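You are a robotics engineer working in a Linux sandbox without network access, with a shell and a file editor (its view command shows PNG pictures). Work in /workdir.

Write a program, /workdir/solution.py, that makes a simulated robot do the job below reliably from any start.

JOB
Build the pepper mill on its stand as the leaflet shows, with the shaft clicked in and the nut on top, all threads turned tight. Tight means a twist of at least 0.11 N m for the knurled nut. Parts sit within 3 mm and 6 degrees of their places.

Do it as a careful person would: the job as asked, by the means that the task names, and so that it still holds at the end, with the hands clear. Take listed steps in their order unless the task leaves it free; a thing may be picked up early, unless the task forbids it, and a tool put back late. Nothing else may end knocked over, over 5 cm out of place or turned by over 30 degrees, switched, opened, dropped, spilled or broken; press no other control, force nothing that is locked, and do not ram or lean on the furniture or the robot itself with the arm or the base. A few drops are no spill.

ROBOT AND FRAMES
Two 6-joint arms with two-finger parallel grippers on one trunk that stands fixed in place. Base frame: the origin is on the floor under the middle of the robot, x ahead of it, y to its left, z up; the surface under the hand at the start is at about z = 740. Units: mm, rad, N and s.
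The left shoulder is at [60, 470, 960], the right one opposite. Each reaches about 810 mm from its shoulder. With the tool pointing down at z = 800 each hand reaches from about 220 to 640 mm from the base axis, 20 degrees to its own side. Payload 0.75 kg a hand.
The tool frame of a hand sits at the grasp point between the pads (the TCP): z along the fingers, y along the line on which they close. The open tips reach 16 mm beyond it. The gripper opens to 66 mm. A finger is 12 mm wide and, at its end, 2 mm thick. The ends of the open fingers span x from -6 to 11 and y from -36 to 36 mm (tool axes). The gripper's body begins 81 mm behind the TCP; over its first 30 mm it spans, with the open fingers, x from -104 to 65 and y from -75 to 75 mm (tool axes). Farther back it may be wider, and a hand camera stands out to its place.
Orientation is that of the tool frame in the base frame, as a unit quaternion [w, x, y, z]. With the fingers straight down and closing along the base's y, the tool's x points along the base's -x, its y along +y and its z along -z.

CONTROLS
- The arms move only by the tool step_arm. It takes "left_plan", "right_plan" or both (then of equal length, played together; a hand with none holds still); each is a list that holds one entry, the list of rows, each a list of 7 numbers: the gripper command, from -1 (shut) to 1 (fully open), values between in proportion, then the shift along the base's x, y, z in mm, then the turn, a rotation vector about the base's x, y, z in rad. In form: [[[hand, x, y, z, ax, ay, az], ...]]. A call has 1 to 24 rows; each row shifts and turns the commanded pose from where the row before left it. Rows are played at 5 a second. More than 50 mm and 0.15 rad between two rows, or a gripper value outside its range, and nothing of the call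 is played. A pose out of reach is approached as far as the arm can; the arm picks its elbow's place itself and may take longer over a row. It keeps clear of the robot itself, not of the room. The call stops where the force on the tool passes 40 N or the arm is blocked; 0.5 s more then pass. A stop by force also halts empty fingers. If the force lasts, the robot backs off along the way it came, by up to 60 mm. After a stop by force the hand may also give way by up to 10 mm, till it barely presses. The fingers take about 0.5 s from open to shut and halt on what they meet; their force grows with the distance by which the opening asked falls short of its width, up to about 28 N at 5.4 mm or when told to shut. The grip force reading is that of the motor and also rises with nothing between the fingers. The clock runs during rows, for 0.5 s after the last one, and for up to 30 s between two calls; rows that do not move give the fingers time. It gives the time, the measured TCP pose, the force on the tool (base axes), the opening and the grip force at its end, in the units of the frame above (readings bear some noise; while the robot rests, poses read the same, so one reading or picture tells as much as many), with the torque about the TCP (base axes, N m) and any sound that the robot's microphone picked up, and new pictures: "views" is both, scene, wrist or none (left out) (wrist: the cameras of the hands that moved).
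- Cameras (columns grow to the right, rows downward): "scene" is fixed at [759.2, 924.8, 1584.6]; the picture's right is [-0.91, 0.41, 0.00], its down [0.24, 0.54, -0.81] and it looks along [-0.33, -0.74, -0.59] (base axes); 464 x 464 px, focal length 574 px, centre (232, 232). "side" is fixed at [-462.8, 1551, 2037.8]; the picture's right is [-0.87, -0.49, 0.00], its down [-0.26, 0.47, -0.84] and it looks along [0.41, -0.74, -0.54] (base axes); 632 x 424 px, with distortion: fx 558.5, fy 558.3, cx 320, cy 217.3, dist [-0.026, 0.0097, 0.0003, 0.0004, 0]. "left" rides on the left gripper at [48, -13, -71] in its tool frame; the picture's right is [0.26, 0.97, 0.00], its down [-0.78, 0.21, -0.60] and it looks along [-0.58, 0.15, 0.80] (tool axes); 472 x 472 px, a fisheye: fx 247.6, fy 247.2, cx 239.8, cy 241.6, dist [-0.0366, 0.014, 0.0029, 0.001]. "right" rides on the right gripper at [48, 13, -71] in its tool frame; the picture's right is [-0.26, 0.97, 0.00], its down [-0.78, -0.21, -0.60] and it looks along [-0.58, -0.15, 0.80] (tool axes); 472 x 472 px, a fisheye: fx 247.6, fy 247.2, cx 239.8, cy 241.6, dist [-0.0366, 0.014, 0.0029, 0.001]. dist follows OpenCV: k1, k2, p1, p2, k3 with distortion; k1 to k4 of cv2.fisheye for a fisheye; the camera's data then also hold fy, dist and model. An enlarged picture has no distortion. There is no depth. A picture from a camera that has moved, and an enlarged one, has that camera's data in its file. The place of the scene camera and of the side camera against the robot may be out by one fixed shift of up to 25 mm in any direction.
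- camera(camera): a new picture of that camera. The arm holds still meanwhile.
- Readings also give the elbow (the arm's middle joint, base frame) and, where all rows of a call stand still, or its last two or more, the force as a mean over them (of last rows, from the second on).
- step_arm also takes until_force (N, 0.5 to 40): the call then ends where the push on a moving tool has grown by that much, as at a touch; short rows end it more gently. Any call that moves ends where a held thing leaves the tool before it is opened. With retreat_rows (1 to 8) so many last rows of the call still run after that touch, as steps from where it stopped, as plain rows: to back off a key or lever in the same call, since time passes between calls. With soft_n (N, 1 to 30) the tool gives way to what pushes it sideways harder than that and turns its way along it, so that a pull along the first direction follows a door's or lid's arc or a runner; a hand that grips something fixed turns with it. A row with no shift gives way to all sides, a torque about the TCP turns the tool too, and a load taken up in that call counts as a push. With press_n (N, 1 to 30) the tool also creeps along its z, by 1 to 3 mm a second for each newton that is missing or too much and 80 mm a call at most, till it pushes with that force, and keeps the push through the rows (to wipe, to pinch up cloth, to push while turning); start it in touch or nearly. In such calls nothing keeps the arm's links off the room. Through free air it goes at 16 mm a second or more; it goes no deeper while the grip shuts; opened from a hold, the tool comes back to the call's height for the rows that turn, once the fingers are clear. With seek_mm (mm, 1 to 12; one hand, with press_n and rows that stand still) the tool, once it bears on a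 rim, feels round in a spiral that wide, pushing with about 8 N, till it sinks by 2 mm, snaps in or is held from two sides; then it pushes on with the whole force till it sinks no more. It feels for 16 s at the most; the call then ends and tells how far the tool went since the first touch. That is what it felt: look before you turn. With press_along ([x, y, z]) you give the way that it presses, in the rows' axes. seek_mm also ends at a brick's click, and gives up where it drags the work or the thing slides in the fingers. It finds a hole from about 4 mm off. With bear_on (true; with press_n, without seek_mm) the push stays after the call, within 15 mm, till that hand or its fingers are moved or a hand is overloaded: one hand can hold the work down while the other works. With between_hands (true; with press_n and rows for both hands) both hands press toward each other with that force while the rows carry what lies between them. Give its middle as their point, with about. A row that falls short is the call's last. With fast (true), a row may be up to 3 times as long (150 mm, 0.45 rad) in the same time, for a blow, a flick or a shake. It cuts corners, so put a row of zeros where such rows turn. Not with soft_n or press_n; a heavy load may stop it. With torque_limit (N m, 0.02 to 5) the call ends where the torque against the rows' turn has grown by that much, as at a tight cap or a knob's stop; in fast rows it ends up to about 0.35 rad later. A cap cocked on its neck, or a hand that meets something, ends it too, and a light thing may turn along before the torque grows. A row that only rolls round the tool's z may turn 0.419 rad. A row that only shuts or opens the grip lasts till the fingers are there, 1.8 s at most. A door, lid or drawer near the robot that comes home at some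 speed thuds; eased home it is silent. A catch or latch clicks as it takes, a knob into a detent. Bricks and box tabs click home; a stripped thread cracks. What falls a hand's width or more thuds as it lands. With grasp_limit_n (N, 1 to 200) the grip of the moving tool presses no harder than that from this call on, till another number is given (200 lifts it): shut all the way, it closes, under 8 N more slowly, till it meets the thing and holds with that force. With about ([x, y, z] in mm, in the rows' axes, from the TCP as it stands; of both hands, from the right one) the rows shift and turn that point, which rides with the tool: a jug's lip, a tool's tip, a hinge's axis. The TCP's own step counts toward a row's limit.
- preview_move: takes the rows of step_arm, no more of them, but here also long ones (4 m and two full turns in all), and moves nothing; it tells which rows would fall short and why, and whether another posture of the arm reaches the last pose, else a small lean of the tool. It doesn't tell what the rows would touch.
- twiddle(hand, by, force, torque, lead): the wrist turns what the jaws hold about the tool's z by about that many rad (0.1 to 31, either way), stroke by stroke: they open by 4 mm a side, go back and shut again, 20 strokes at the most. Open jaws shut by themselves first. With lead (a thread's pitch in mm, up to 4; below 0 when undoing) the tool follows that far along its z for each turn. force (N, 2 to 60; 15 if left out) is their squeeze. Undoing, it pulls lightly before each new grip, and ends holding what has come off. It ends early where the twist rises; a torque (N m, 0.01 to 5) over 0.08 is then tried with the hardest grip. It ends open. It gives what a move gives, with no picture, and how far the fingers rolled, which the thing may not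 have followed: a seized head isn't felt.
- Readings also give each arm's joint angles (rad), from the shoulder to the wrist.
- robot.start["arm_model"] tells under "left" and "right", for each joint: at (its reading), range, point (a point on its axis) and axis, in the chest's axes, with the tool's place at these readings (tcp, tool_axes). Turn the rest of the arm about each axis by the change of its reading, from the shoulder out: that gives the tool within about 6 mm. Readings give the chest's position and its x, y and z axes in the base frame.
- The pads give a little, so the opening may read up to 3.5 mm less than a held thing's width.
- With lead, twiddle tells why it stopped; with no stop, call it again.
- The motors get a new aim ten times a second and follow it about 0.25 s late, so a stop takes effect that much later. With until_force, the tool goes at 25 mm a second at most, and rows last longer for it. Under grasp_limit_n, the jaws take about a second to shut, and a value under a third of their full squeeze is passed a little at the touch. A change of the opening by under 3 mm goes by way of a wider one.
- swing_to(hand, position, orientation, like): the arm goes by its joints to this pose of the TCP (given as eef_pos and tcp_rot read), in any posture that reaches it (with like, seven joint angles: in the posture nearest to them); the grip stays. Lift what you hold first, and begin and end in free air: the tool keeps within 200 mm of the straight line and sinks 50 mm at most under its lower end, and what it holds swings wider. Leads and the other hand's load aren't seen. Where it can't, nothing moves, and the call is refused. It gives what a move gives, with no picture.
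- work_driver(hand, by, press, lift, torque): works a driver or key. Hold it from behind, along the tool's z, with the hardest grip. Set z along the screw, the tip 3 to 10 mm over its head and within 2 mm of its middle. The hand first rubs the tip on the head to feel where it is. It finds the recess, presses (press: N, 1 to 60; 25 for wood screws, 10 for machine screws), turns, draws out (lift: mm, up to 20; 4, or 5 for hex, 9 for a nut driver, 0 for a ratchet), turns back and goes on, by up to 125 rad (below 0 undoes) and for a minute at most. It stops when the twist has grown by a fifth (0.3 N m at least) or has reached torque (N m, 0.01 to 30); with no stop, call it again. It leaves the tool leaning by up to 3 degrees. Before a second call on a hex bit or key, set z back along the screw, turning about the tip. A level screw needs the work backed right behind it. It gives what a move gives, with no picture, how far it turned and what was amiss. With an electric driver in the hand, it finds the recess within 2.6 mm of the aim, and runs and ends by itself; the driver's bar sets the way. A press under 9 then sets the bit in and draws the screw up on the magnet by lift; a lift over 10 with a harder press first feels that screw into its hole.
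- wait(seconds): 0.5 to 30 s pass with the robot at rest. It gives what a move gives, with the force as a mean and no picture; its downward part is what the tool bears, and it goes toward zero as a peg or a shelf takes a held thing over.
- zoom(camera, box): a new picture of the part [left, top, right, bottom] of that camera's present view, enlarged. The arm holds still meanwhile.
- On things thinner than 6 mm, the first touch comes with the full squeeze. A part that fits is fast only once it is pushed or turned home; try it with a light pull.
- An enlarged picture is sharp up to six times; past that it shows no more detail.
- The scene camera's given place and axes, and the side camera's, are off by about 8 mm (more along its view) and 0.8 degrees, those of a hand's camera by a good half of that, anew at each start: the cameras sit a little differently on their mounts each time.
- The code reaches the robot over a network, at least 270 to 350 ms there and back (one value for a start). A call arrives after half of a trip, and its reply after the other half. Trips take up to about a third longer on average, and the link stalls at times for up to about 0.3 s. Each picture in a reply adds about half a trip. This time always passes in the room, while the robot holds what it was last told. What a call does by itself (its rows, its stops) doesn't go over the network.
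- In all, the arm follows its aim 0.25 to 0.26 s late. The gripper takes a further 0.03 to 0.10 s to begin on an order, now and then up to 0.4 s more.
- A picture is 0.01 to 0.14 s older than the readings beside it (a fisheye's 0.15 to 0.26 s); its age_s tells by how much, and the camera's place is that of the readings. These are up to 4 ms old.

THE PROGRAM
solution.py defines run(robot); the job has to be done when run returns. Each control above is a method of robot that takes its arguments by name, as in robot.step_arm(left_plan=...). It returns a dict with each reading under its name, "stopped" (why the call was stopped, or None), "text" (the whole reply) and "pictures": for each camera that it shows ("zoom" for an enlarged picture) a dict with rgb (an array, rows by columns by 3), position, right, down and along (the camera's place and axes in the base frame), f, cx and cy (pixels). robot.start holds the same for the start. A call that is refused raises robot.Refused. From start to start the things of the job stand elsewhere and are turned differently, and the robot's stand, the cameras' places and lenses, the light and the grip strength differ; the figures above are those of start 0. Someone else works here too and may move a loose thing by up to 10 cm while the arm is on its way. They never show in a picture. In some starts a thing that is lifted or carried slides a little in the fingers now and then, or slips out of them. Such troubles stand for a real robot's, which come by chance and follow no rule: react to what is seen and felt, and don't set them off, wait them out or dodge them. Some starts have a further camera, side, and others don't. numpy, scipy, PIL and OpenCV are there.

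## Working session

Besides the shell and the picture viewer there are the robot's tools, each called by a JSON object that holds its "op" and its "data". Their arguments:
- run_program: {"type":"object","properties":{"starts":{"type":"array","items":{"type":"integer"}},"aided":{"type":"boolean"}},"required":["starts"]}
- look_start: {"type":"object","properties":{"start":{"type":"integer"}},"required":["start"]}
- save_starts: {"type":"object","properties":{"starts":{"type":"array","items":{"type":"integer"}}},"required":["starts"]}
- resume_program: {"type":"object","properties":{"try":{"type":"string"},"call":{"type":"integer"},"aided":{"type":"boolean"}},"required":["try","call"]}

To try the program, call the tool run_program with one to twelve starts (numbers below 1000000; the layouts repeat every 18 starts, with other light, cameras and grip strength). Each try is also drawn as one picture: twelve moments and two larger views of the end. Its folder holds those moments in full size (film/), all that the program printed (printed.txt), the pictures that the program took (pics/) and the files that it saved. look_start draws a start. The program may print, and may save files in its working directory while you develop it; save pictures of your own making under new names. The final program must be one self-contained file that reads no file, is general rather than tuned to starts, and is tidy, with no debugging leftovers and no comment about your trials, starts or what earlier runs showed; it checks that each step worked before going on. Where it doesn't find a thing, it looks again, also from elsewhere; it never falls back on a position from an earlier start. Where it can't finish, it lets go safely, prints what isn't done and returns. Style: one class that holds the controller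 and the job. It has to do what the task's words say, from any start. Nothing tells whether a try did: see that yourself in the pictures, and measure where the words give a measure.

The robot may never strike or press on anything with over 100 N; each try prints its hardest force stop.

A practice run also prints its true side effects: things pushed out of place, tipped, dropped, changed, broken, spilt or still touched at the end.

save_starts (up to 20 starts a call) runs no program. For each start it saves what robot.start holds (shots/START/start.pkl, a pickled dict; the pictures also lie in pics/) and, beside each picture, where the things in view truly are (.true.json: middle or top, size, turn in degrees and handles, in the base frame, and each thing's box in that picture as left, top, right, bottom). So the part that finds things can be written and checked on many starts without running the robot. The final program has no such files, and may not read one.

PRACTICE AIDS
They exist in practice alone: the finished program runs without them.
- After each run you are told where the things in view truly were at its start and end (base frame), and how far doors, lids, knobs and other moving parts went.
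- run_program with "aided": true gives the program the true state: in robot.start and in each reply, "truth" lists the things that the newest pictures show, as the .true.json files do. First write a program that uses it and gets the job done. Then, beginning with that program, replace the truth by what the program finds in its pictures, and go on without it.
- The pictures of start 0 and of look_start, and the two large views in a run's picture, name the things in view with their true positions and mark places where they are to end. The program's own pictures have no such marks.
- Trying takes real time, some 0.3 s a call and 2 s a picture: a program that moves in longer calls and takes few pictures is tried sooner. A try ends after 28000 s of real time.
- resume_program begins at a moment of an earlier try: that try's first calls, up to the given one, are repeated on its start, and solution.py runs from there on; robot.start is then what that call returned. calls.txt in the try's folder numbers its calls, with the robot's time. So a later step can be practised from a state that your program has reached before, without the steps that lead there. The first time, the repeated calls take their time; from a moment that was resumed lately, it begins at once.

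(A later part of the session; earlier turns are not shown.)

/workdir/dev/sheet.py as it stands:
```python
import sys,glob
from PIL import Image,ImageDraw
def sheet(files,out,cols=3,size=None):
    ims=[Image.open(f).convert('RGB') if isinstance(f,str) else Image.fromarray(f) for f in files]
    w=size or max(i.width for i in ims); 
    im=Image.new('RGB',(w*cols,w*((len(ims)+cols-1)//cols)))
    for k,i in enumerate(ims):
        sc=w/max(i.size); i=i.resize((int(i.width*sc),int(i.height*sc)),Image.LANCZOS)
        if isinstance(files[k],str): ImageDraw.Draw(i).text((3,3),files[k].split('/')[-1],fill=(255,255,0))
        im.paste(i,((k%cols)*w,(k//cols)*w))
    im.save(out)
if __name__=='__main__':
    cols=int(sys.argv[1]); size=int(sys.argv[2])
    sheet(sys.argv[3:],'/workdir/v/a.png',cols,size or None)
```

```bash
cd /workdir; cat src/c_shape.py src/d_parts.py
```

```text
# ------------------------------------------------------------------ shapes and their edges

GRAIN = 0.25
RING = np.linspace(0, 2 * np.pi, 64, endpoint=False)
# A finger's corners, from its pad outward, and the planes that bound it.
FINGER = np.array([[x, y, z] for z, xs, ys in ((16.5, (-6.5, 11.5), (0, 3.5)), (-62, (-20, 29), (0, 26)))
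                   for x in xs for y in ys])
FINGER_PLANES = np.unique(ConvexHull(FINGER).equations.round(4), axis=0)


def revolved(r, z, angle):
    return np.stack(np.broadcast_arrays(r * np.cos(angle), r * np.sin(angle), z), -1)


def square(width, z, depth=None):
    """The corners of a closed level rectangle round the axis."""
    x, y = width / 2, (depth or width) / 2
    return [(x, y, z), (-x, y, z), (-x, -y, z), (x, -y, z), (x, y, z)]


def solid(outline, wires=(), plain=(), clear=False, **facts):
    """A turned part from its half section (r, z; counter-clockwise), with straight edges (wires) added.

    Sides of the section listed in plain hide what lies behind them but show no edge of their own.
    """
    outline = np.reshape(outline, (-1, 2)).astype(float)
    sides = np.roll(outline, -1, 0) - outline
    normals = unit(sides[:, ::-1] * [1, -1])
    sharp = (normals * np.roll(normals, 1, 0)).sum(1) < 0.82
    blended = unit(normals + np.roll(normals, 1, 0))
    skin = []
    for k, side in enumerate(sides):
        if k not in plain and max(outline[k, 0], outline[k, 0] + side[0]) > 0:
            ends = [normals[k] if sharp[n] else blended[n] for n in (k, (k + 1) % len(sides))]
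            share = np.linspace(0, 1, int(np.linalg.norm(side) / 2) + 2)[:, None]
            skin.append(np.hstack([outline[k] + share * side, unit(ends[0] * (1 - share) + ends[1] * share),
                                   k + 0 * share]))
    edges, tangents = [np.zeros((0, 3))], [np.zeros((0, 3))]
    for k, (r, z) in enumerate(outline):
        if sharp[k] and r > 0 and not {k, (k - 1) % len(sides)} & set(plain):
            around = RING[::1 if r > 9 else 2]
            edges.append(revolved(r, z, around))
            tangents.append(revolved(1, 0, around + np.pi / 2))
    for wire in wires:
        for a, b in itertools.pairwise(np.array(wire, float)):
            count = int(np.clip(np.linalg.norm(b - a) / 1.2, 2, 40))
            edges.append(a + (b - a) * np.linspace(0.12, 0.88, count)[:, None])
            tangents.append(np.tile(unit(b - a), (count, 1)))
    radius, height = outline.max(0)
    section = np.zeros((int(height / GRAIN) + 6, int(radius / GRAIN) + 4), np.uint8)
    cv2.fillPoly(section, [np.round((outline / GRAIN + [0, 2]) * 16).astype(np.int32)], 1, shift=4)
    section = cv2.erode(section, np.ones((5, 5))).astype(bool) & (not clear)
    return SimpleNamespace(outline=outline, radius=radius, height=height, section=section, wired=len(wires) > 0,
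                           skin=np.vstack(skin + [np.zeros((0, 5))]), edges=np.vstack(edges),
                           tangents=np.vstack(tangents), **facts)


def hidden_by(shape, frame, points, eye):
    """Which points the shape hides from the eye."""
    local, eye = apply(inverse(frame), points), apply(inverse(frame), eye)
    rays = unit(eye - local)
    top = (shape.height * (rays[:, 2] > 0) - local[:, 2]) / (rays[:, 2] + 1e-9)
    flat = (rays[:, :2] ** 2).sum(1) + 1e-9
    nearest = -(local[:, :2] * rays[:, :2]).sum(1) / flat
    chord = np.sqrt(np.maximum(nearest ** 2 - ((local[:, :2] ** 2).sum(1) - shape.radius ** 2) / flat, 0))
    first = np.maximum.reduce([nearest - chord, top - shape.height / (np.abs(rays[:, 2]) + 1e-9), 0 * top + 0.6])
    last = np.maximum(np.minimum(nearest + chord, top), first)
    steps = first[:, None] + (last - first)[:, None] * np.linspace(0, 1, 28) ** 1.5
    x, y, z = (local[:, k, None] + rays[:, k, None] * steps for k in range(3))
    rows, columns = shape.section.shape
    return shape.section[np.clip(z / GRAIN + 2.5, 0, rows - 1).astype(int),
                         np.minimum(np.sqrt(x * x + y * y) / GRAIN + 0.5, columns - 1).astype(int)].any(1)


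def behind_fingers(view, points):
    """Which points the fingers of the hand that took the view hide."""
    back = inverse(view["tool"])
    local, eye = apply(back, points), apply(back, view["frame"][:3, 3])
    hidden = np.zeros(local.shape[:-1], bool)
    for side in (1, -1):
        normals = FINGER_PLANES[:, :3] * [1, side, 1]
        levels = FINGER_PLANES[:, 3] - FINGER_PLANES[:, 1] * (view["opening"] / 2 + 0.3)
        near, far = normals @ eye + levels, local @ normals.T + levels
        cut = near / (near - far + 1e-9)
        hidden |= np.where(far < near, cut, 0).max(-1) < np.where(far >= near, cut, 1).min(-1).clip(max=1)
    return hidden


def in_picture(view, pixels, border=3):
    return ((pixels > border) & (pixels < np.array(view["rgb"].shape[1::-1]) - 1 - border)).all(-1)


def in_sight(view, points):
    """Which points the view shows, clear of the fingers and of what they hold."""
    flat = np.reshape(points, (-1, 3))
    clear = in_picture(view, project(view, flat)) & ~behind_fingers(view, flat)
    for shape, frame in view.get("blockers", ()):
        clear &= ~hidden_by(shape, frame, flat, view["frame"][:3, 3])
    return clear.reshape(np.shape(points)[:-1])


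def free_pixels(view):
    """A mask of the pixels that show the room and not the hand."""
    rows, columns = view["rgb"].shape[:2]
    rays = bearings(view, np.dstack(np.meshgrid(np.arange(2, columns, 4), np.arange(2, rows, 4))))
    points = apply(view["frame"], rays * 300)
    free = ~behind_fingers(view, points) & (apply(inverse(view["tool"]), points)[..., 2] > 0) & (rays[..., 2] > 0.45)
    return cv2.resize(cv2.erode(free.astype(np.uint8), np.ones((7, 7))), (columns, rows),
                      interpolation=cv2.INTER_NEAREST)


def contour(shape, eye):
    """Points where the shape's skin turns away from the eye, and their tangents, in its own frame."""
    r, z, out, up, side = shape.skin.T
    distance, bearing = np.hypot(eye[0], eye[1]) + 1e-6, np.arctan2(eye[1], eye[0])
    level = up * (eye[2] - z) - out * r
    cosine = -level / (out * distance + 1e-9)
    rows = np.flatnonzero(np.abs(cosine) < 1)
    facing = level[:, None] + out[:, None] * distance * np.cos(RING)
    k, n = np.nonzero((facing[:-1] * facing[1:] < 0) & (side[:-1] == side[1:])[:, None])
    share = (facing[k, n] / (facing[k, n] - facing[k + 1, n]))[:, None]
    spots = np.vstack([shape.skin[rows], shape.skin[rows], shape.skin[k] * (1 - share) + shape.skin[k + 1] * share])
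    angles = bearing + np.r_[np.arccos(cosine[rows]), -np.arccos(cosine[rows]), RING[n]]
    points = revolved(spots[:, 0], spots[:, 1], angles)
    return points, unit(np.cross(revolved(spots[:, 2], spots[:, 3], angles), eye - points))


def visible_edges(shape, frame, view):
    """The edges that the view should show: points (base frame), their pixels and their normals there."""
    eye = view["frame"][:3, 3]
    points, tangents = contour(shape, apply(inverse(frame), eye))
    points = apply(frame, np.vstack([points, shape.edges]))
    tangents = np.vstack([tangents, shape.tangents]) @ frame[:3, :3].T
    keep = in_sight(view, points)
    keep[keep] = ~hidden_by(shape, frame, points[keep], eye)
    points, pixels = points[keep], project(view, points[keep])
    along = unit(project(view, points + 0.05 * tangents[keep]) - pixels)
    return points, pixels, along[:, ::-1] * [1, -1]


# ------------------------------------------------------------------ fitting shapes to pictures


def slopes_of(view):
    """The colour gradients of a view, in units of what counts as a faint edge."""
    if "slopes" not in view:
        tone = cv2.GaussianBlur(np.log(view["rgb"].astype(np.float32) + 30), (0, 0), 1.0)
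        slopes = [cv2.Sobel(tone, -1, n, 1 - n) for n in (1, 0)]
        faint = 2.5 * np.median(np.sqrt(sum((s * s).sum(-1) for s in slopes))) + 0.03
        view["slopes"] = [s / np.float32(faint) for s in slopes]
    return view["slopes"]


def edge_strength(by_x, by_y, nx, ny):
    """How surely (0 to 1) the gradients belong to an edge with this normal."""
    power = ((by_x * nx + by_y * ny) ** 2).sum(-1) - 2 * ((by_y * nx - by_x * ny) ** 2).sum(-1)
    return np.maximum(power, 0)


def edge_pull(view, pixels, normals, reach):
    """For each edge point, how far along its normal (pixels) the picture's edge lies, and how surely."""
    steps = np.arange(-int(2.5 * reach) - 2, int(2.5 * reach) + 3)
    spots = pixels[:, None] + steps[:, None] * normals[:, None]
    power = edge_strength(*(sample(s, spots) for s in slopes_of(view)), *normals.T[:, :, None, None])
    before, here, after = (np.sqrt(power[:, k:power.shape[1] - 2 + k]) for k in range(3))
    peak = (here > before) & (here >= after)
    offset = steps[1:-1] + peak * (after - before) / (4 * here - 2 * before - 2 * after + 1e-6)
    weight = peak * here ** 2 / (1 + here ** 2) * np.exp(-0.5 * (offset / reach) ** 2)
    sure = weight.max(1)
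    weight = weight * np.sqrt(here)
    return (weight * offset).sum(1) / (weight.sum(1) + 1e-9), sure


def pixel_size(view, point):
    return np.linalg.norm(point - view["frame"][:3, 3], axis=-1) / view["f"]


def fit(shape, frame, views, prior=None, reaches=(1.6, 1.2, 0.9, 0.7, 0.5, 0.4, 0.3, 0.3), slack=0.002):
    """Moves the frame till the shape's edges lie on those of the views, whose aim may be out by slack (rad).

    The prior gives, for a frame, its misfits in units of their tolerance. The search reaches so many mm,
    round by round. Gives the frame and the share of its edges that the views bear out.
    """
    probes = np.diag([0.05, 0.05, 0.05, 0.002, 0.002, 0.002])
    stiffness = np.repeat([1 / (slack * view["f"]) ** 2 for view in views], 2)
    aims, shares = np.zeros(len(stiffness)), []
    for reach in reaches:
        normal, pull = np.diag(np.r_[0.01, 0.01, 0.01, 8, 8, 8, stiffness]), np.r_[np.zeros(6), -stiffness * aims]
        moves = np.array([nudged(frame, probe) for probe in probes])
        shares = []
        for n, view in enumerate(views):
            points, pixels, normals = visible_edges(shape, frame, view)
            if len(points) < 12:
                continue
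            size = pixel_size(view, points.mean(0))
            offset, sure = edge_pull(view, pixels + aims[2 * n:2 * n + 2], normals, max(reach / size, 0.9))
            slope = np.zeros((len(points), len(pull)))
            moved = project(view, apply(moves @ inverse(frame), points)) - pixels
            slope[:, :6] = (moved * normals).sum(-1).T / np.diag(probes)
            slope[:, 6 + 2 * n:8 + 2 * n] = normals
            weight = sure * min(1, 60 / len(points)) / (0.2 + (0.15 / size) ** 2)
            normal += slope.T @ (slope * weight[:, None])
            pull += 1.4 * slope.T @ (weight * offset)
            shares.append(sure)
        if prior is not None:
            misfit = np.atleast_1d(prior(frame))
            slope = (np.array([np.atleast_1d(prior(move)) for move in moves]) - misfit).T / np.diag(probes)
            normal[:6, :6] += slope.T @ slope
            pull[:6] -= slope.T @ misfit
        step = np.linalg.solve(normal, pull)
        frame, aims = nudged(frame, step[:6]), aims + step[6:]
    return frame, float(np.concatenate(shares).mean()) if shares else 0.0


def edge_maps(view):
    """For eight directions of the normal, how near each pixel lies to such an edge."""
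    if "maps" not in view:
        maps = []
        for angle in np.arange(8, dtype=np.float32) * np.float32(np.pi / 8):
            power = edge_strength(*slopes_of(view), np.cos(angle), np.sin(angle))
            strength = power / (0.6 + power)
            maps.append(strength - 0.8 * cv2.GaussianBlur(strength, (0, 0), 6))
        view["maps"] = np.array(maps)
    return view["maps"]


def sweep(shape, frame, views, shifts):
    """How well the views bear out the shape's edges at each of these shifts of the frame."""
    total, count = np.zeros(len(shifts)), 0
    middle = apply(frame, [0, 0, shape.height / 2 if shape.height < 100 else 20])
    for view in views:
        _, pixels, normals = visible_edges(shape, frame, view)
        maps, every = edge_maps(view), len(pixels) // 110 + 1
        pixels, normals = pixels[::every], normals[::every]
        moved = np.rint(project(view, middle + shifts) - project(view, middle)).astype(np.int32)
        pixels = np.rint(pixels).astype(np.int32)
        layer = np.rint(np.arctan2(normals[:, 1], normals[:, 0]) * 8 / np.pi).astype(np.int32) % 8
        rows, columns = maps.shape[1:]
        start = (layer * rows + pixels[:, 1]) * columns + pixels[:, 0]
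        total += maps.take(start[:, None] + (moved[:, 1] * columns + moved[:, 0]), mode="clip").sum(0)
        count += len(pixels)
    return total / (count + 30)


# ------------------------------------------------------------------ the parts

TABLE = 740.0
BOARD = 10.0
SOCKET = [16.7, 5, 20.8, 5, 20.8, 0]
ROD = 5.2


def spigot(z):
    return [20.3, z, 20.3, z + 4, 19.3, z + 5, 16.7, z + 5]


SHAPES = {
    "stand": solid([0, 0, 89, 0, 89, 22, 0, 22], [square(15.2, 22), square(138.5, 22, 108.5)], (0, 1, 2), True),
    "shaft": solid([0, 0, 7, 0, 7, 12, 26, 12, 26, 16, 9, 16, 6.5, 30, 2.6, 30, 2.6, 205, 2.5, 205, 2.5, 219,
                    1.6, 220, 0, 220],
                   [[(x, y, z), (x, y, z + 35)] for x, y, _ in square(ROD, 0)[:4] for z in range(30, 205, 35)]
                   + [square(ROD, 205)], (1, 6, 7, 8)),
    "ring": solid([9.5, 0, 16, 0, 16, 13, 15, 14, 10.5, 14, 9.5, 13]),
    "spring": solid([4.4, 0, 5.9, 0, 5.9, 21.5, 4.4, 21.5]),
    "foot": solid([16.7, 0, 27.8, 0, 28.2, 4, 28.2, 25, 27.4, 32, 25.7, 35, 23.7, 36] + spigot(36)),
    "band": solid(SOCKET + [26, 0, 27.3, 2.5, 27.8, 7, 27.3, 11, 25.8, 13.6] + spigot(14)),
    "waist": solid(SOCKET + [26.6, 0, 23.4, 10, 22.3, 22.5, 23.1, 35, 25.7, 45] + spigot(45)),
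    "window": solid(SOCKET + [26.8, 0, 26.8, 24, 20.3, 24, 20.3, 29, 16.7, 29], clear=True),
    "shoulder": solid(SOCKET + [26.7, 0, 27.7, 5, 28.1, 10, 27.5, 18, 25.4, 26, 23.2, 29, 21.3, 30, 17.7, 30,
                                16.7, 29]),
    "bush": solid([4.1, 0, 15.8, 0, 15.8, 8, 19.5, 8, 19.5, 15.2, 18.7, 16, 4.1, 16]),
    "plate": solid([2.8, 0, 13, 0, 13, 3, 6.9, 3, 6.9, 12, 2.8, 12], [square(5.7, 12), square(5.7, 0)], (5,)),
    "head": solid([4, 5, 14, 5, 14, 0, 20.1, 0, 25.1, 7, 27.7, 14, 28, 20, 26.3, 28, 22.6, 35, 16.2, 41, 10, 44.7,
                   4, 46]),
    "nut": solid([2.5, 0, 8, 0, 8, 3, 10.9, 3, 10.9, 13, 10.2, 13, 9.1, 16.6, 5, 17.7, 0, 18, 0, 12, 2.5, 12]),
}


# Brightness, redness and blueness of each part against the table, and the edge score of a good match.
LOOKS = {
    "stand": (-0.35, -0.2, 0.25, 0.5), "shaft": (-0.15, -0.15, 0.17, 0.33), "ring": (0.2, -0.1, 0.18, 0.5),
    "spring": (-0.2, -0.08, 0.12, 0.35), "foot": (-0.5, 0.05, 0.05, 0.3), "band": (0.25, -0.03, -0.03, 0.32),
    "waist": (-0.5, 0.4, -0.2, 0.3), "window": (0.3, -0.07, 0.07, 0.2), "shoulder": (-0.45, 0.18, 0.3, 0.38),
    "bush": (-0.75, -0.15, 0.2, 0.5), "plate": (-0.2, 0.1, -0.65, 0.47), "head": (-0.3, 0.4, -0.22, 0.48),
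    "nut": (-0.1, -0.1, 0.12, 0.4)}
DISTINCT = ("stand", "ring", "waist", "shoulder", "bush", "plate", "head")
COLOUR_SPREAD = np.array([0.35, 0.11, 0.12])
```

```bash
cd /workdir; cat src/e_find.py
```

```text
# ------------------------------------------------------------------ finding the parts


def shrunk(view, size):
    """The view at about so many mm a pixel on the table."""
    factor = min(1.0, (view["frame"][2, 3] - TABLE) / view["f"] / size)
    if factor > 0.8:
        return view
    if ("shrunk", size) not in view:
        small = {k: v for k, v in view.items() if k not in ("slopes", "maps")}
        small["rgb"] = cv2.resize(view["rgb"], None, fx=factor, fy=factor, interpolation=cv2.INTER_AREA)
        small.update({k: view[k] * factor for k in ("f", "fy", "cx", "cy") if k in view})
        view["shrunk", size] = small
    return view["shrunk", size]


def middle_of(shape, frame):
    return apply(frame, [0, 0, min(shape.height / 2, 25)])


def lowest(shape, frame):
    """The height of the part's lowest point; of a long part, that of its heavy end."""
    r, z = shape.outline[shape.outline[:, 1] < 60].T
    return (frame[2, 3] + z * frame[2, 2] - r * np.hypot(*frame[2, :2])).min()


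def resting_poses(name):
    """Lists of the ways in which a part may rest, its middle over the origin: the likely ones first."""
    shape = SHAPES[name]

    def ways(tilts, bearings, floors, yaws=(0,)):
        frames = []
        for tilt, bearing, floor, yaw in itertools.product(tilts, RING[::64 // bearings], floors, yaws):
            frame = spin(2, bearing) @ spin(1, np.radians(tilt)) @ spin(2, np.radians(yaw))
            frames.append(shift(*-middle_of(shape, frame)[:2], TABLE + floor - lowest(shape, frame)) @ frame)
        return frames

    if name == "stand":
        return [ways([0], 1, [0], range(0, 180, 4))]
    standing = ways([0], 1, [0, BOARD])
    if name == "shaft":
        return [standing, ways([93, 100, 108], 64, [0]) + ways([95], 64, [BOARD]) + ways([25, 50], 32, [0])]
    slopes = np.degrees(np.arcsin(np.minimum(BOARD / shape.radius * np.array([0.6, 0.9]), 0.7)))
    return [standing + ways(slopes, 8, [0]) + ways([180], 1, [0, BOARD]),
            ways([90], 16, [0, BOARD]) + ways(180 - slopes, 8, [0])]


def at_rest(shape, frame):
    """The misfit of a part against the table or the board under it."""
    low = lowest(shape, frame) - TABLE
    return (low - BOARD * (low > BOARD / 2)) / 2.5


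def best_views(views, spot, count):
    """The views that show this spot most sharply."""
    around = spot + revolved(25, 0, RING[::16])
    views = [view for view in views if in_sight(view, around).sum() >= 3]
    return sorted(views, key=lambda view: pixel_size(view, spot))[:count]


def locate(name, spot, views, frames, within, coarse=1.4):
    """The best fit of a part near the spot, starting from these poses. Gives its score and its frame."""
    shape = SHAPES[name]
    steps = np.arange(-within, within + 0.1, coarse)
    shifts = np.array([(x, y, 0) for x in steps for y in steps if np.hypot(x, y) <= within + 0.1])
    small = [shrunk(view, coarse) for view in views]
    guesses = []
    for frame in frames:
        frame = shift(spot[0], spot[1]) @ frame
        scores = sweep(shape, frame, small, shifts)
        guesses.append((scores.max(), shift(*shifts[scores.argmax()]) @ frame))
    results = []
    for _, frame in sorted(guesses, key=lambda guess: -guess[0])[:3]:
        frame, _ = fit(shape, frame, views, lambda f: at_rest(shape, f), (1.8, 1.4, 1.0, 0.7, 0.5))
        results.append((sweep(shape, frame, views, np.zeros((1, 3)))[0], frame))
    return max(results, key=lambda result: result[0])


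def tones(view, pixels):
    """Brightness, redness and blueness of pixels, against those of the table."""
    tone = np.log(sample(view["rgb"], pixels) + 8.0) - view["wood"]
    return np.stack([tone[..., 1], tone[..., 0] - tone[..., 1], tone[..., 2] - tone[..., 1]], -1)


def colour_of(shape, frame, views):
    """The part's usual tones in the views."""
    r, z = shape.skin[:, :2].T if len(shape.skin) else (np.array([20.0, 35.0, 50.0]), np.full(3, shape.height))
    points = apply(frame, revolved(r[:, None], z[:, None], RING[::4]).reshape(-1, 3))
    found = [np.zeros((0, 3))]
    for view in views:
        seen = in_sight(view, points) & ~hidden_by(shape, frame, points, view["frame"][:3, 3])
        if seen.any():
            found.append(tones(view, project(view, points[seen])[None])[0])
    return np.median(np.vstack(found), axis=0) if len(found) > 1 else np.full(3, 9.0)


def table_tone(view, tint=None):
    """The logarithm of the table's colour in this view; the tint is that of the camera's other views."""
    spots = np.dstack(np.meshgrid(np.arange(300, 700, 6), np.arange(-700, 700, 6), TABLE)).reshape(-1, 3)
    pixels = project(view, spots[in_sight(view, spots)])
    if len(pixels) < 200:
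        pixels = np.argwhere(free_pixels(view))[::20, ::-1]
    tone = np.log(sample(view["rgb"], pixels[None, :30000])[0] + 8.0)
    chroma = tone - tone[:, 1:2]
    tint = np.median(chroma, axis=0) if tint is None else tint
    woody = np.argsort(np.abs(chroma - tint).sum(1))[:len(tone) // 4 + 1]
    return tint + np.median(tone[woody, 1])


def colour_miss(name, tone):
    return (((tone - LOOKS[name][:3]) / COLOUR_SPREAD) ** 2).sum(-1)


def match(name, frame, views):
    """How much the views show this part in this pose: about 1 where it is, 0 where it is not."""
    shape = SHAPES[name]
    nearby = np.array([(x, y, 0) for x in (-0.8, 0, 0.8) for y in (-0.8, 0, 0.8)])
    edges = np.mean([sweep(shape, frame, [view], nearby).max() for view in views[:1] + views])
    return edges / LOOKS[name][3] - 0.06 * colour_miss(name, colour_of(shape, frame, views))


# ------------------------------------------------------------------ the map of the table

CELL = 2.0
CELLS = np.dstack(np.meshgrid(np.arange(170, 800, CELL), np.arange(-800, 800, CELL), TABLE + 5,
                              indexing="ij"))


def cell_of(points):
    cell = np.rint((np.asarray(points)[..., :2] - CELLS[0, 0, :2]) / CELL).astype(int)
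    return np.clip(cell[..., 0], 0, CELLS.shape[0] - 1), np.clip(cell[..., 1], 0, CELLS.shape[1] - 1)


def disc(radius):
    size = 2 * int(round(radius / CELL)) + 1
    return cv2.getStructuringElement(cv2.MORPH_ELLIPSE, (size, size))


def on_map(view, image):
    """An image of the view's size laid on the table; NaN where the view shows none of it."""
    pixels = project(view, CELLS)
    laid = sample(image.astype(np.float32), pixels)
    laid[~(in_picture(view, pixels) & (sample(free_pixels(view), pixels) > 0))] = np.nan
    return laid


def table_tones(views):
    """The tones of each cell of the table, as most of the views show them."""
    layers = np.sort([on_map(view, tones(view, np.dstack(np.indices(view["rgb"].shape[:2])[::-1])))
                      for view in views], axis=0)
    middle = np.maximum(np.isfinite(layers).sum(0, keepdims=True) - 1, 0) // 2
    return np.nan_to_num(np.take_along_axis(layers, middle, 0)[0], nan=3.0)


def find_boards(tone):
    """The cells under the two boards, which are paler and yellower than the table."""
    pale = 4 * (-tone[..., 1] - tone[..., 2]) + tone[..., 0]
    woody = (np.abs(tone[..., 1:]).max(-1) < 0.25) & (tone[..., 0] > -0.4)
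    pale = np.where(woody, np.clip(pale, -0.3, 1.0), 0).astype(np.float32)
    x, y = np.indices((201, 201)) * CELL - 100 * CELL
    patterns, scores = [], []
    for yaw in np.radians(np.arange(0, 180, 2)):
        out = np.maximum(np.abs(x * np.cos(yaw) + y * np.sin(yaw)) - 150,
                         np.abs(y * np.cos(yaw) - x * np.sin(yaw)) - 90)
        patterns.append(out < 0)
        kernel = np.where(np.abs(out) < 14, -np.sign(out), 0).astype(np.float32)
        scores.append(cv2.filter2D(pale, -1, kernel, borderType=cv2.BORDER_CONSTANT))
    scores, boards = np.array(scores), np.zeros(np.array(pale.shape) + 200, bool)
    for _ in range(2):
        k, i, j = np.unravel_index(scores.argmax(), scores.shape)
        boards[i:i + 201, j:j + 201] |= patterns[k]
        scores[:, np.linalg.norm(CELLS - CELLS[i, j], axis=-1) < 200] = 0
    return boards[100:-100, 100:-100]


def table_map(views):
    """The table's cells, its bare ones, its boards and the height of the large things on it."""
    tone = table_tones(views)
    wood = (np.abs(tone[..., 1:]).max(-1) < 0.14) & (tone[..., 0] > -0.7)
    broad = cv2.morphologyEx(wood.astype(np.uint8), cv2.MORPH_OPEN, disc(24))
    table = cv2.fillConvexPoly(np.zeros_like(broad), cv2.convexHull(cv2.findNonZero(broad)), 1)
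    boards = find_boards(tone)
    other = ((~wood | (tone[..., 0] > 0.33)) & ~boards & (cv2.erode(table, disc(6), borderValue=1) > 0)).astype(np.uint8)
    large = cv2.morphologyEx(cv2.morphologyEx(other, cv2.MORPH_CLOSE, disc(6)), cv2.MORPH_OPEN, disc(14))
    count, labels, facts, _ = cv2.connectedComponentsWithStats(large)
    heights, middles = np.zeros(table.shape, np.float32), []
    for n in range(1, count):
        blob = labels == n
        if facts[n, cv2.CC_STAT_AREA] * CELL ** 2 > 6000:
            rise = 2.5 * CELL * ndimage.distance_transform_edt(blob) * blob[-12:].any()
            heights[blob] = np.minimum(45 + rise, 275)[blob]
            middles.append(CELLS[blob].mean(0))
    return SimpleNamespace(table=table > 0, boards=boards, heights=heights, middles=middles)


def likely_spots(views, ground):
    """Places on the table that edges run round or crowd on, the clearest first."""
    clearness = np.zeros(CELLS.shape[:2], np.float32)
    for view in views:
        by_x, by_y = slopes_of(view)
        xx, xy, yy = [(a * b).sum(-1) * free_pixels(view) for a, b in ((by_x, by_x), (by_x, by_y), (by_y, by_y))]
        size = (view["frame"][2, 3] - TABLE - 20) / view["f"]
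        y, x = np.indices((2 * int(32 / size) + 1,) * 2, np.float32) - int(32 / size)
        radius, angle = np.hypot(x, y) * size, 2 * np.arctan2(y, x)

        def mean_over(field, inner, outer, wave=1.0):
            ring = (radius >= inner) & (radius < outer)
            return cv2.filter2D(field, -1, wave * ring / ring.sum(), borderType=cv2.BORDER_CONSTANT)

        strong, power = (xx + yy) / (4 + xx + yy), 0.25 + xx + yy
        responses = [mean_over(strong, 0, 8) - mean_over(strong, 14, 22)]
        for inner, outer, gain in ((3, 9, 0.8), (7, 20, 1.0), (15, 30, 1.4)):
            responses.append(gain * (mean_over((xx - yy) / power, inner, outer, np.cos(angle))
                                     + mean_over(2 * xy / power, inner, outer, np.sin(angle))))
        clearness = np.fmax(clearness, on_map(view, np.max(responses, axis=0)))
    clearness *= cv2.erode(ground.table.astype(np.uint8), disc(4)) & (ground.heights < 50)
    peaks = (clearness == cv2.dilate(clearness, disc(18))) & (clearness > 0.28)
    return CELLS[peaks][np.argsort(-clearness[peaks])][:45] + [0, 0, 10]


def sightings(name, spots, views, frames):
    """Matches of a part at those of the spots that show enough of its colour."""
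    found = []
    patch = np.dstack(np.meshgrid(np.arange(-24, 25, 1.5), np.arange(-24, 25, 1.5), 0))
    for spot in spots:
        near = best_views(views, spot, 3)
        if near:
            area = (colour_miss(name, tones(near[0], project(near[0], spot + patch))) < 4).sum() * 1.5 ** 2
            if area > min(0.6 * SHAPES[name].radius ** 2, 300):
                _, frame = locate(name, spot, near, frames, 22)
                found.append((match(name, frame, near), name, frame))
    return found


def covers(name, frame, spot, margin):
    """Whether the spot lies on this part, seen from above."""
    shape = SHAPES[name]
    reach = 52 if name == "stand" else shape.radius
    return np.linalg.norm((middle_of(shape, frame) - spot)[:2]) < reach + margin


def identify(names, spots, views, known):
    """Shares the spots out among the parts, the surest matches first. Gives each part's matches, best first."""
    taken, found = dict(known), []

    def vacant(spot, margin):
        return not any(covers(name, frame, spot, margin) for name, frame in taken.items())

    for group, stage, needed in ((DISTINCT, 0, 0.7), (DISTINCT, 1, 0.6), (names, 0, 0.8), (names, 1, 0.3)):
        for name in names:
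            if name in group and name not in taken and stage < len(resting_poses(name)):
                found += sightings(name, [s for s in spots if vacant(s, 3)], views, resting_poses(name)[stage])
        found.sort(key=lambda sighting: -sighting[0])
        for score, name, frame in found:
            if score > needed and name not in taken and vacant(middle_of(SHAPES[name], frame), 4):
                taken[name] = frame
    matches = {}
    for name in names:
        own = taken.pop(name, None)
        matches[name] = [(score, frame) for score, other, frame in found
                         if other == name and score > 0.3 and vacant(middle_of(SHAPES[name], frame), 4)]
        if own is not None:
            taken[name] = own
    return matches
```

```bash
cd /workdir; cat src/m_ctl.py; cat dev/devrun.py dev/lib.py solution.py
```

```text
# ------------------------------------------------------------------ the controller and the job

SAFE_HEIGHT = 1040.0
PARK = np.array([-0.04, -0.38, 1.82, 0.0, 1.7, -0.04])
TOUR = np.array([
    [-0.61, -0.14, 1.78, 0.68, 1.46, 1.59], [0.25, -0.04, 1.92, 0.82, 0.53, 2.11],
    [0.49, 0.27, 1.35, 0.52, 1.12, 2.16], [0.83, 0.31, 1.28, 0.47, 1.23, 2.12],
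    [0.29, 0.16, 1.27, 0.87, 1.68, 1.66], [0.81, -0.02, 1.43, -0.11, 1.34, 0.26],
    [0.92, 0.23, 1.23, 0.08, 1.61, -0.88], [1.08, 0.38, 1.23, -0.75, 1.8, -1.29],
    [0.56, 0.19, 1.35, -0.34, 1.65, -1.44], [0.18, -0.23, 1.76, -0.2, 1.73, -1.03],
    [0.18, -0.06, 1.52, 0.04, 1.6, -0.48]])


class Trouble(Exception):
    """A step did not work."""


class PepperMill:
    """Drives both arms, looks for the parts and builds the mill."""

    def __init__(self, robot):
        self.robot = robot
        self.reading = robot.start
        self.errors = {h: np.zeros(len(ERROR_SPREAD)) for h in HANDS}
        self.pads = {h: np.eye(4) for h in HANDS}
        self.aim = {h: self.read_tool(h) for h in HANDS}
        self.drift = {h: np.zeros((2, 6)) for h in HANDS}
        self.grip = {h: 1.0 for h in HANDS}
        self.lens = {h: robot.start["pictures"][h] for h in HANDS}
        self.mount = {h: inverse(self.read_tool(h)) @ camera_frame(self.lens[h]) for h in HANDS}

    # -------------------------------------------------------------- readings

    def call(self, control, **arguments):
        reply = getattr(self.robot, control)(**arguments)
        if "left_eef_pos" in reply:
            self.reading = reply
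        return reply

    def joints(self, hand):
        return np.delete(self.reading[hand + "_joint angles"], 2)

    def read_tool(self, hand):
        turn = Rotation.from_quat(np.roll(self.reading[hand + "_tcp_rot"], -1))
        return pose(self.reading[hand + "_eef_pos"], turn.as_rotvec())

    def opening(self, hand):
        return self.reading[hand + "_opening"]

    def tool_at(self, hand, q):
        """Where the fingers truly are when the joints read q."""
        return forward(hand, true_joints(hand, q, self.errors[hand])) @ self.pads[hand]

    def tool(self, hand):
        q, pads = self.joints(hand), self.pads[hand]
        return self.tool_at(hand, q) @ inverse(pads) @ inverse(forward(hand, q)) @ self.read_tool(hand) @ pads

    def joints_for(self, hand, tool, flip=None):
        """The joint readings at which the fingers truly are at these poses."""
        flip = flip or (1 if self.joints(hand)[4] > 0 else -1)
        true = solve_joints(hand, tool @ inverse(self.pads[hand]), flip)
        return 2 * true - true_joints(hand, true, self.errors[hand])

    # -------------------------------------------------------------- moving

    def play(self, hand, aims, **options):
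        """Commands these poses, one a row. Gives why the arm stopped short, if it did."""
        rows = []
        for aim in aims:
            step = gap(self.aim[hand], aim)
            count = int(max(np.linalg.norm(step[:3]) / 48, np.linalg.norm(step[3:]) / 0.145)) + 1
            rows += [[self.grip[hand], *(step / count).tolist()]] * count
            self.aim[hand] = aim
        for first in range(0, len(rows), 24):
            reply = self.call("step_arm", **{hand + "_plan": [rows[first:first + 24]]}, **options)
            if reply["stopped"]:
                self.aim[hand] = self.read_tool(hand)
                return reply["stopped"]
        return None

    def follow(self, hand, tools, free=True):
        """Leads the fingers through these poses, making up for each joint's sag and friction."""
        here = self.joints_for(hand, self.tool(hand))
        path = self.joints_for(hand, np.asarray(tools))
        if not np.isfinite(path).all():
            raise Trouble("a pose is out of reach")
        read = solve_joints(hand, self.read_tool(hand), np.sign(here[4]))
        path = read + wrap(np.vstack([here, path]) - here)
        way = np.clip(np.diff(path, axis=0) / 0.0008, -1, 1)
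        way = np.vstack([way[:1], way])
        middle, half = dead_band(hand, path)
        drift = self.drift[hand]
        command = path - middle + way * half - (drift[0] * (1 - way) + drift[1] * (1 + way)) / 2
        stopped = self.play(hand, forward(hand, command[0 if len(tools) > 1 else 1:]))
        if free and not stopped:
            miss = wrap(self.joints_for(hand, self.tool(hand)) - here - (path[-1] - read))
            drift += 0.6 * np.clip(miss, -0.015, 0.015) * np.maximum([-way[-1], way[-1]], 0)
        return stopped

    def line(self, hand, goal, stride=14.0, free=True):
        start = self.tool(hand)
        step = gap(start, goal)
        count = int(max(np.linalg.norm(step[:3]), 150 * np.linalg.norm(step[3:])) / stride) + 1
        return self.follow(hand, between(start, goal, count), free)

    def settle(self, hand, goal, within=0.8, point=(0, 0, 0), tries=7):
        """Closes in on the goal till the point (in the tool's frame) is within so many mm."""
        for _ in range(tries):
            tool = self.tool(hand)
            miss = (apply(goal, point) - apply(tool, point)) * [1, 1, 0.6]
            if np.linalg.norm(miss) < within and np.linalg.norm(gap(tool, goal)[3:]) < 0.012:
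                return True
            if self.line(hand, goal):
                break
        return False

    def swing(self, hand, q):
        """Goes straight by the joints to these readings."""
        start = self.joints(hand)
        count = int(np.abs((q - start) * [1.6, 1.6, 1.2, 0.7, 0.8, 0.4]).max()) + 1
        for leg in np.linspace(start, q, count + 1)[1:]:
            middle, half = dead_band(hand, leg)
            leg = leg - middle + half * np.clip((q - start) / 0.03, -1, 1)
            aim = forward(hand, leg)
            reply = self.call("swing_to", hand=hand, position=aim[:3, 3].tolist(),
                              orientation=np.roll(Rotation.from_matrix(aim[:3, :3]).as_quat(), 1).tolist(),
                              like=np.insert(leg, 2, 0).tolist())
            self.aim[hand] = self.read_tool(hand) if reply["stopped"] else aim
            if reply["stopped"]:
                return reply["stopped"]
        self.drift[hand] *= 0.5
        return None

    def set_jaws(self, hand, opening, **options):
        self.grip[hand] = float(np.clip(2 * opening / MAX_OPENING - 1, -1, 1))
        self.play(hand, [self.aim[hand]] * 2, **options)
        return self.opening(hand)

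    # -------------------------------------------------------------- looking

    def register(self, view):
        """Gives a view the true place of its camera and of its hand."""
        hand, q = view["hand"], view["q"]
        view["frame"] = true_camera(view, self.errors[hand])
        view["tool"] = view["frame"] @ inverse(self.eye(hand))
        return view

    def eye(self, hand):
        """The camera's pose in the frame of the fingers."""
        return inverse(self.pads[hand]) @ nudged(self.mount[hand], self.errors[hand][11:])

    def look(self, hand, points=None, margin=0.0):
        """A picture from this hand; enlarged to these points and so many mm round them, if given."""
        if points is None:
            view = dict(self.call("camera", camera=hand)["pictures"][hand])
        else:
            lens = dict(self.lens[hand], frame=self.tool(hand) @ self.eye(hand))
            points = np.reshape(points, (-1, 3))
            around = (points[:, None] + margin * np.vstack([np.eye(3), -np.eye(3)])).reshape(-1, 3)
            pixels = project(lens, around)
            size = lens["rgb"].shape[0]
            half = np.clip(np.ptp(pixels, axis=0).max() / 2, 36, 150)
            middle = np.clip((pixels.min(0) + pixels.max(0)) / 2, half, size - half)
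            box = [int(round(v)) for v in (*(middle - half), *(middle + half))]
            view = dict(self.call("zoom", camera=hand, box=box)["pictures"]["zoom"])
        view.update(hand=hand, q=self.joints(hand), read=camera_frame(view), opening=self.opening(hand))
        return self.register(view)

    def look_down(self, spot, margin, hands=HANDS):
        """An enlarged picture of the table round the spot, from a safe height."""
        target = np.array([spot[0], spot[1], TABLE + 10])
        rim = target + revolved(margin, 0, RING[::8])
        options = []
        for hand in hands:
            inward = unit((shoulder_of(hand) - target) * [1, 1, 0])
            for heading, lean, back in itertools.product(RING[::4], (8, 20, 32), (0, 60, 120, 180, 240)):
                tool = hand_turn(heading, lean)
                tool[:3, 3] = target + back * inward - apply(tool, self.eye(hand)[:3, 3])
                tool[2, 3] = SAFE_HEIGHT
                q = self.joints_for(hand, tool, 1)
                if within_range(q) and q[4] > 0.4:
                    view = dict(self.lens[hand], tool=tool, frame=tool @ self.eye(hand), opening=self.opening(hand))
                    travel = np.abs(q - self.joints(hand)).sum()
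                    options.append((back / 40 + 0.3 * travel - 20 * in_sight(view, rim).mean(), hand, q))
        if not options:
            raise Trouble("no view of the table at %.0f, %.0f" % tuple(spot[:2]))
        _, hand, q = min(options, key=lambda option: option[0])
        self.park(OTHER[hand])
        self.swing(hand, q)
        return self.look(hand, rim)

    def park(self, hand):
        if np.abs(self.joints(hand) - PARK).max() > 0.1:
            self.swing(hand, PARK)

    def calibrate(self):
        """Finds both arms' joint errors from pictures of the table taken in many postures."""
        views = []
        for hand in HANDS:
            self.play(hand, [shift(z=max(0, SAFE_HEIGHT + 20 - self.aim[hand][2, 3])) @ self.aim[hand]])
            self.park(hand)
        for hand in HANDS:
            for q in TOUR:
                self.swing(hand, q)
                views.append(self.look(hand))
            self.park(hand)
        for view in views:
            view["free"] = free_pixels(view)
        self.errors, _, _, counts = adjust_arms(views, feature_tracks(views))
        return [self.register(view) for view in views]

from lib import *
class Dev(PepperMill):
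    def __init__(s,robot,ck=None):
        s.log=[]; s.truth={t['name']:t for t in robot.start.get('truth',[])}; s.out=open('log.txt','w',buffering=1); s.t0=time.time(); s.n=0
        if ck: s.robot=robot; s.reading=robot.start; s.restore(ck)
        else: super().__init__(robot)
    def say(s,*a): print('[%d %.0fs]'%(s.n,s.reading['time_s']),*a,file=s.out)
    def call(s,control,**kw):
        r=super().call(control,**kw); s.n+=1
        for t in r.get('truth',[]) or []: s.truth[t['name']]=t
        if r.get('stopped'): s.say('STOPPED',control,r['stopped'])
        if 'left_eef_pos' in r:
            extra=[l for l in r['text'].split('\n') if not l.startswith(('left_','right_','time_s','chest','left joints','right joints'))]
            if extra: s.say(control,extra)
        return r
    def look(s,*a,**kw):
        v=super().look(*a,**kw); v['truth']=dict(s.truth); v['n']=s.n; s.log.append(v); return v
    def dump(s):
        pickle.dump(dict(views=s.log,errors=s.errors,pads=s.pads,mount=s.mount),open('log.pkl','wb')); s.say('real',time.time()-s.t0,'cpu',time.process_time())
    def state(s):
        return {k:v for k,v in s.__dict__.items() if k not in('robot','out','log','t0','reading')}
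    def checkpoint(s,name):
        pickle.dump(s.state(),open(name+'.ck','wb')); s.say('CHECKPOINT',name)
    def restore(s,path):
        s.__dict__.update(pickle.load(open(path,'rb')))
    def T(s,name): return np.array(s.truth[name]['centre'])
    def where(s,h,tag='',goal=None):
        t=s.tool(h); r=s.reading
        s.say(tag,h,t[:3,3].round(1),'' if goal is None else (gap(goal,t)*[1,1,1,57.3,57.3,57.3]).round(1),'F',r[h+'_force'],'M',r[h+'_torque'],'o',r[h+'_opening'],r[h+'_grip_force'])
import sys,pickle,time,glob,os,json
sys.path.insert(0,'/workdir/dev')
for _f in sorted(glob.glob('/workdir/src/*.py')): pass
exec(compile(''.join(open(_f).read() for _f in sorted(glob.glob('/workdir/src/*.py'))),'/workdir/mill.py','exec'))
open('/workdir/mill.py','w').write(''.join(open(_f).read() for _f in sorted(glob.glob('/workdir/src/*.py'))))
from sheet import sheet
np.set_printoptions(precision=2,suppress=True,linewidth=200)
import sys; sys.path.insert(0,'/workdir/dev')
from devrun import *
def run(robot):
    d=Dev(robot)
    try:
        V=d.calibrate(); d.checkpoint('cal')
        for k,y in enumerate((575,345,115,-115,-345,-575)):
            for x in (355,585)[::1 if k%2 else -1]:
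                t=time.process_time(); v=d.look_down((x,y),150); d.say(x,y,v['hand'],v['q'],v['frame'][:3,3],time.process_time()-t)
        for h in HANDS: d.park(h)
        d.checkpoint('survey')
    finally: d.dump()
```

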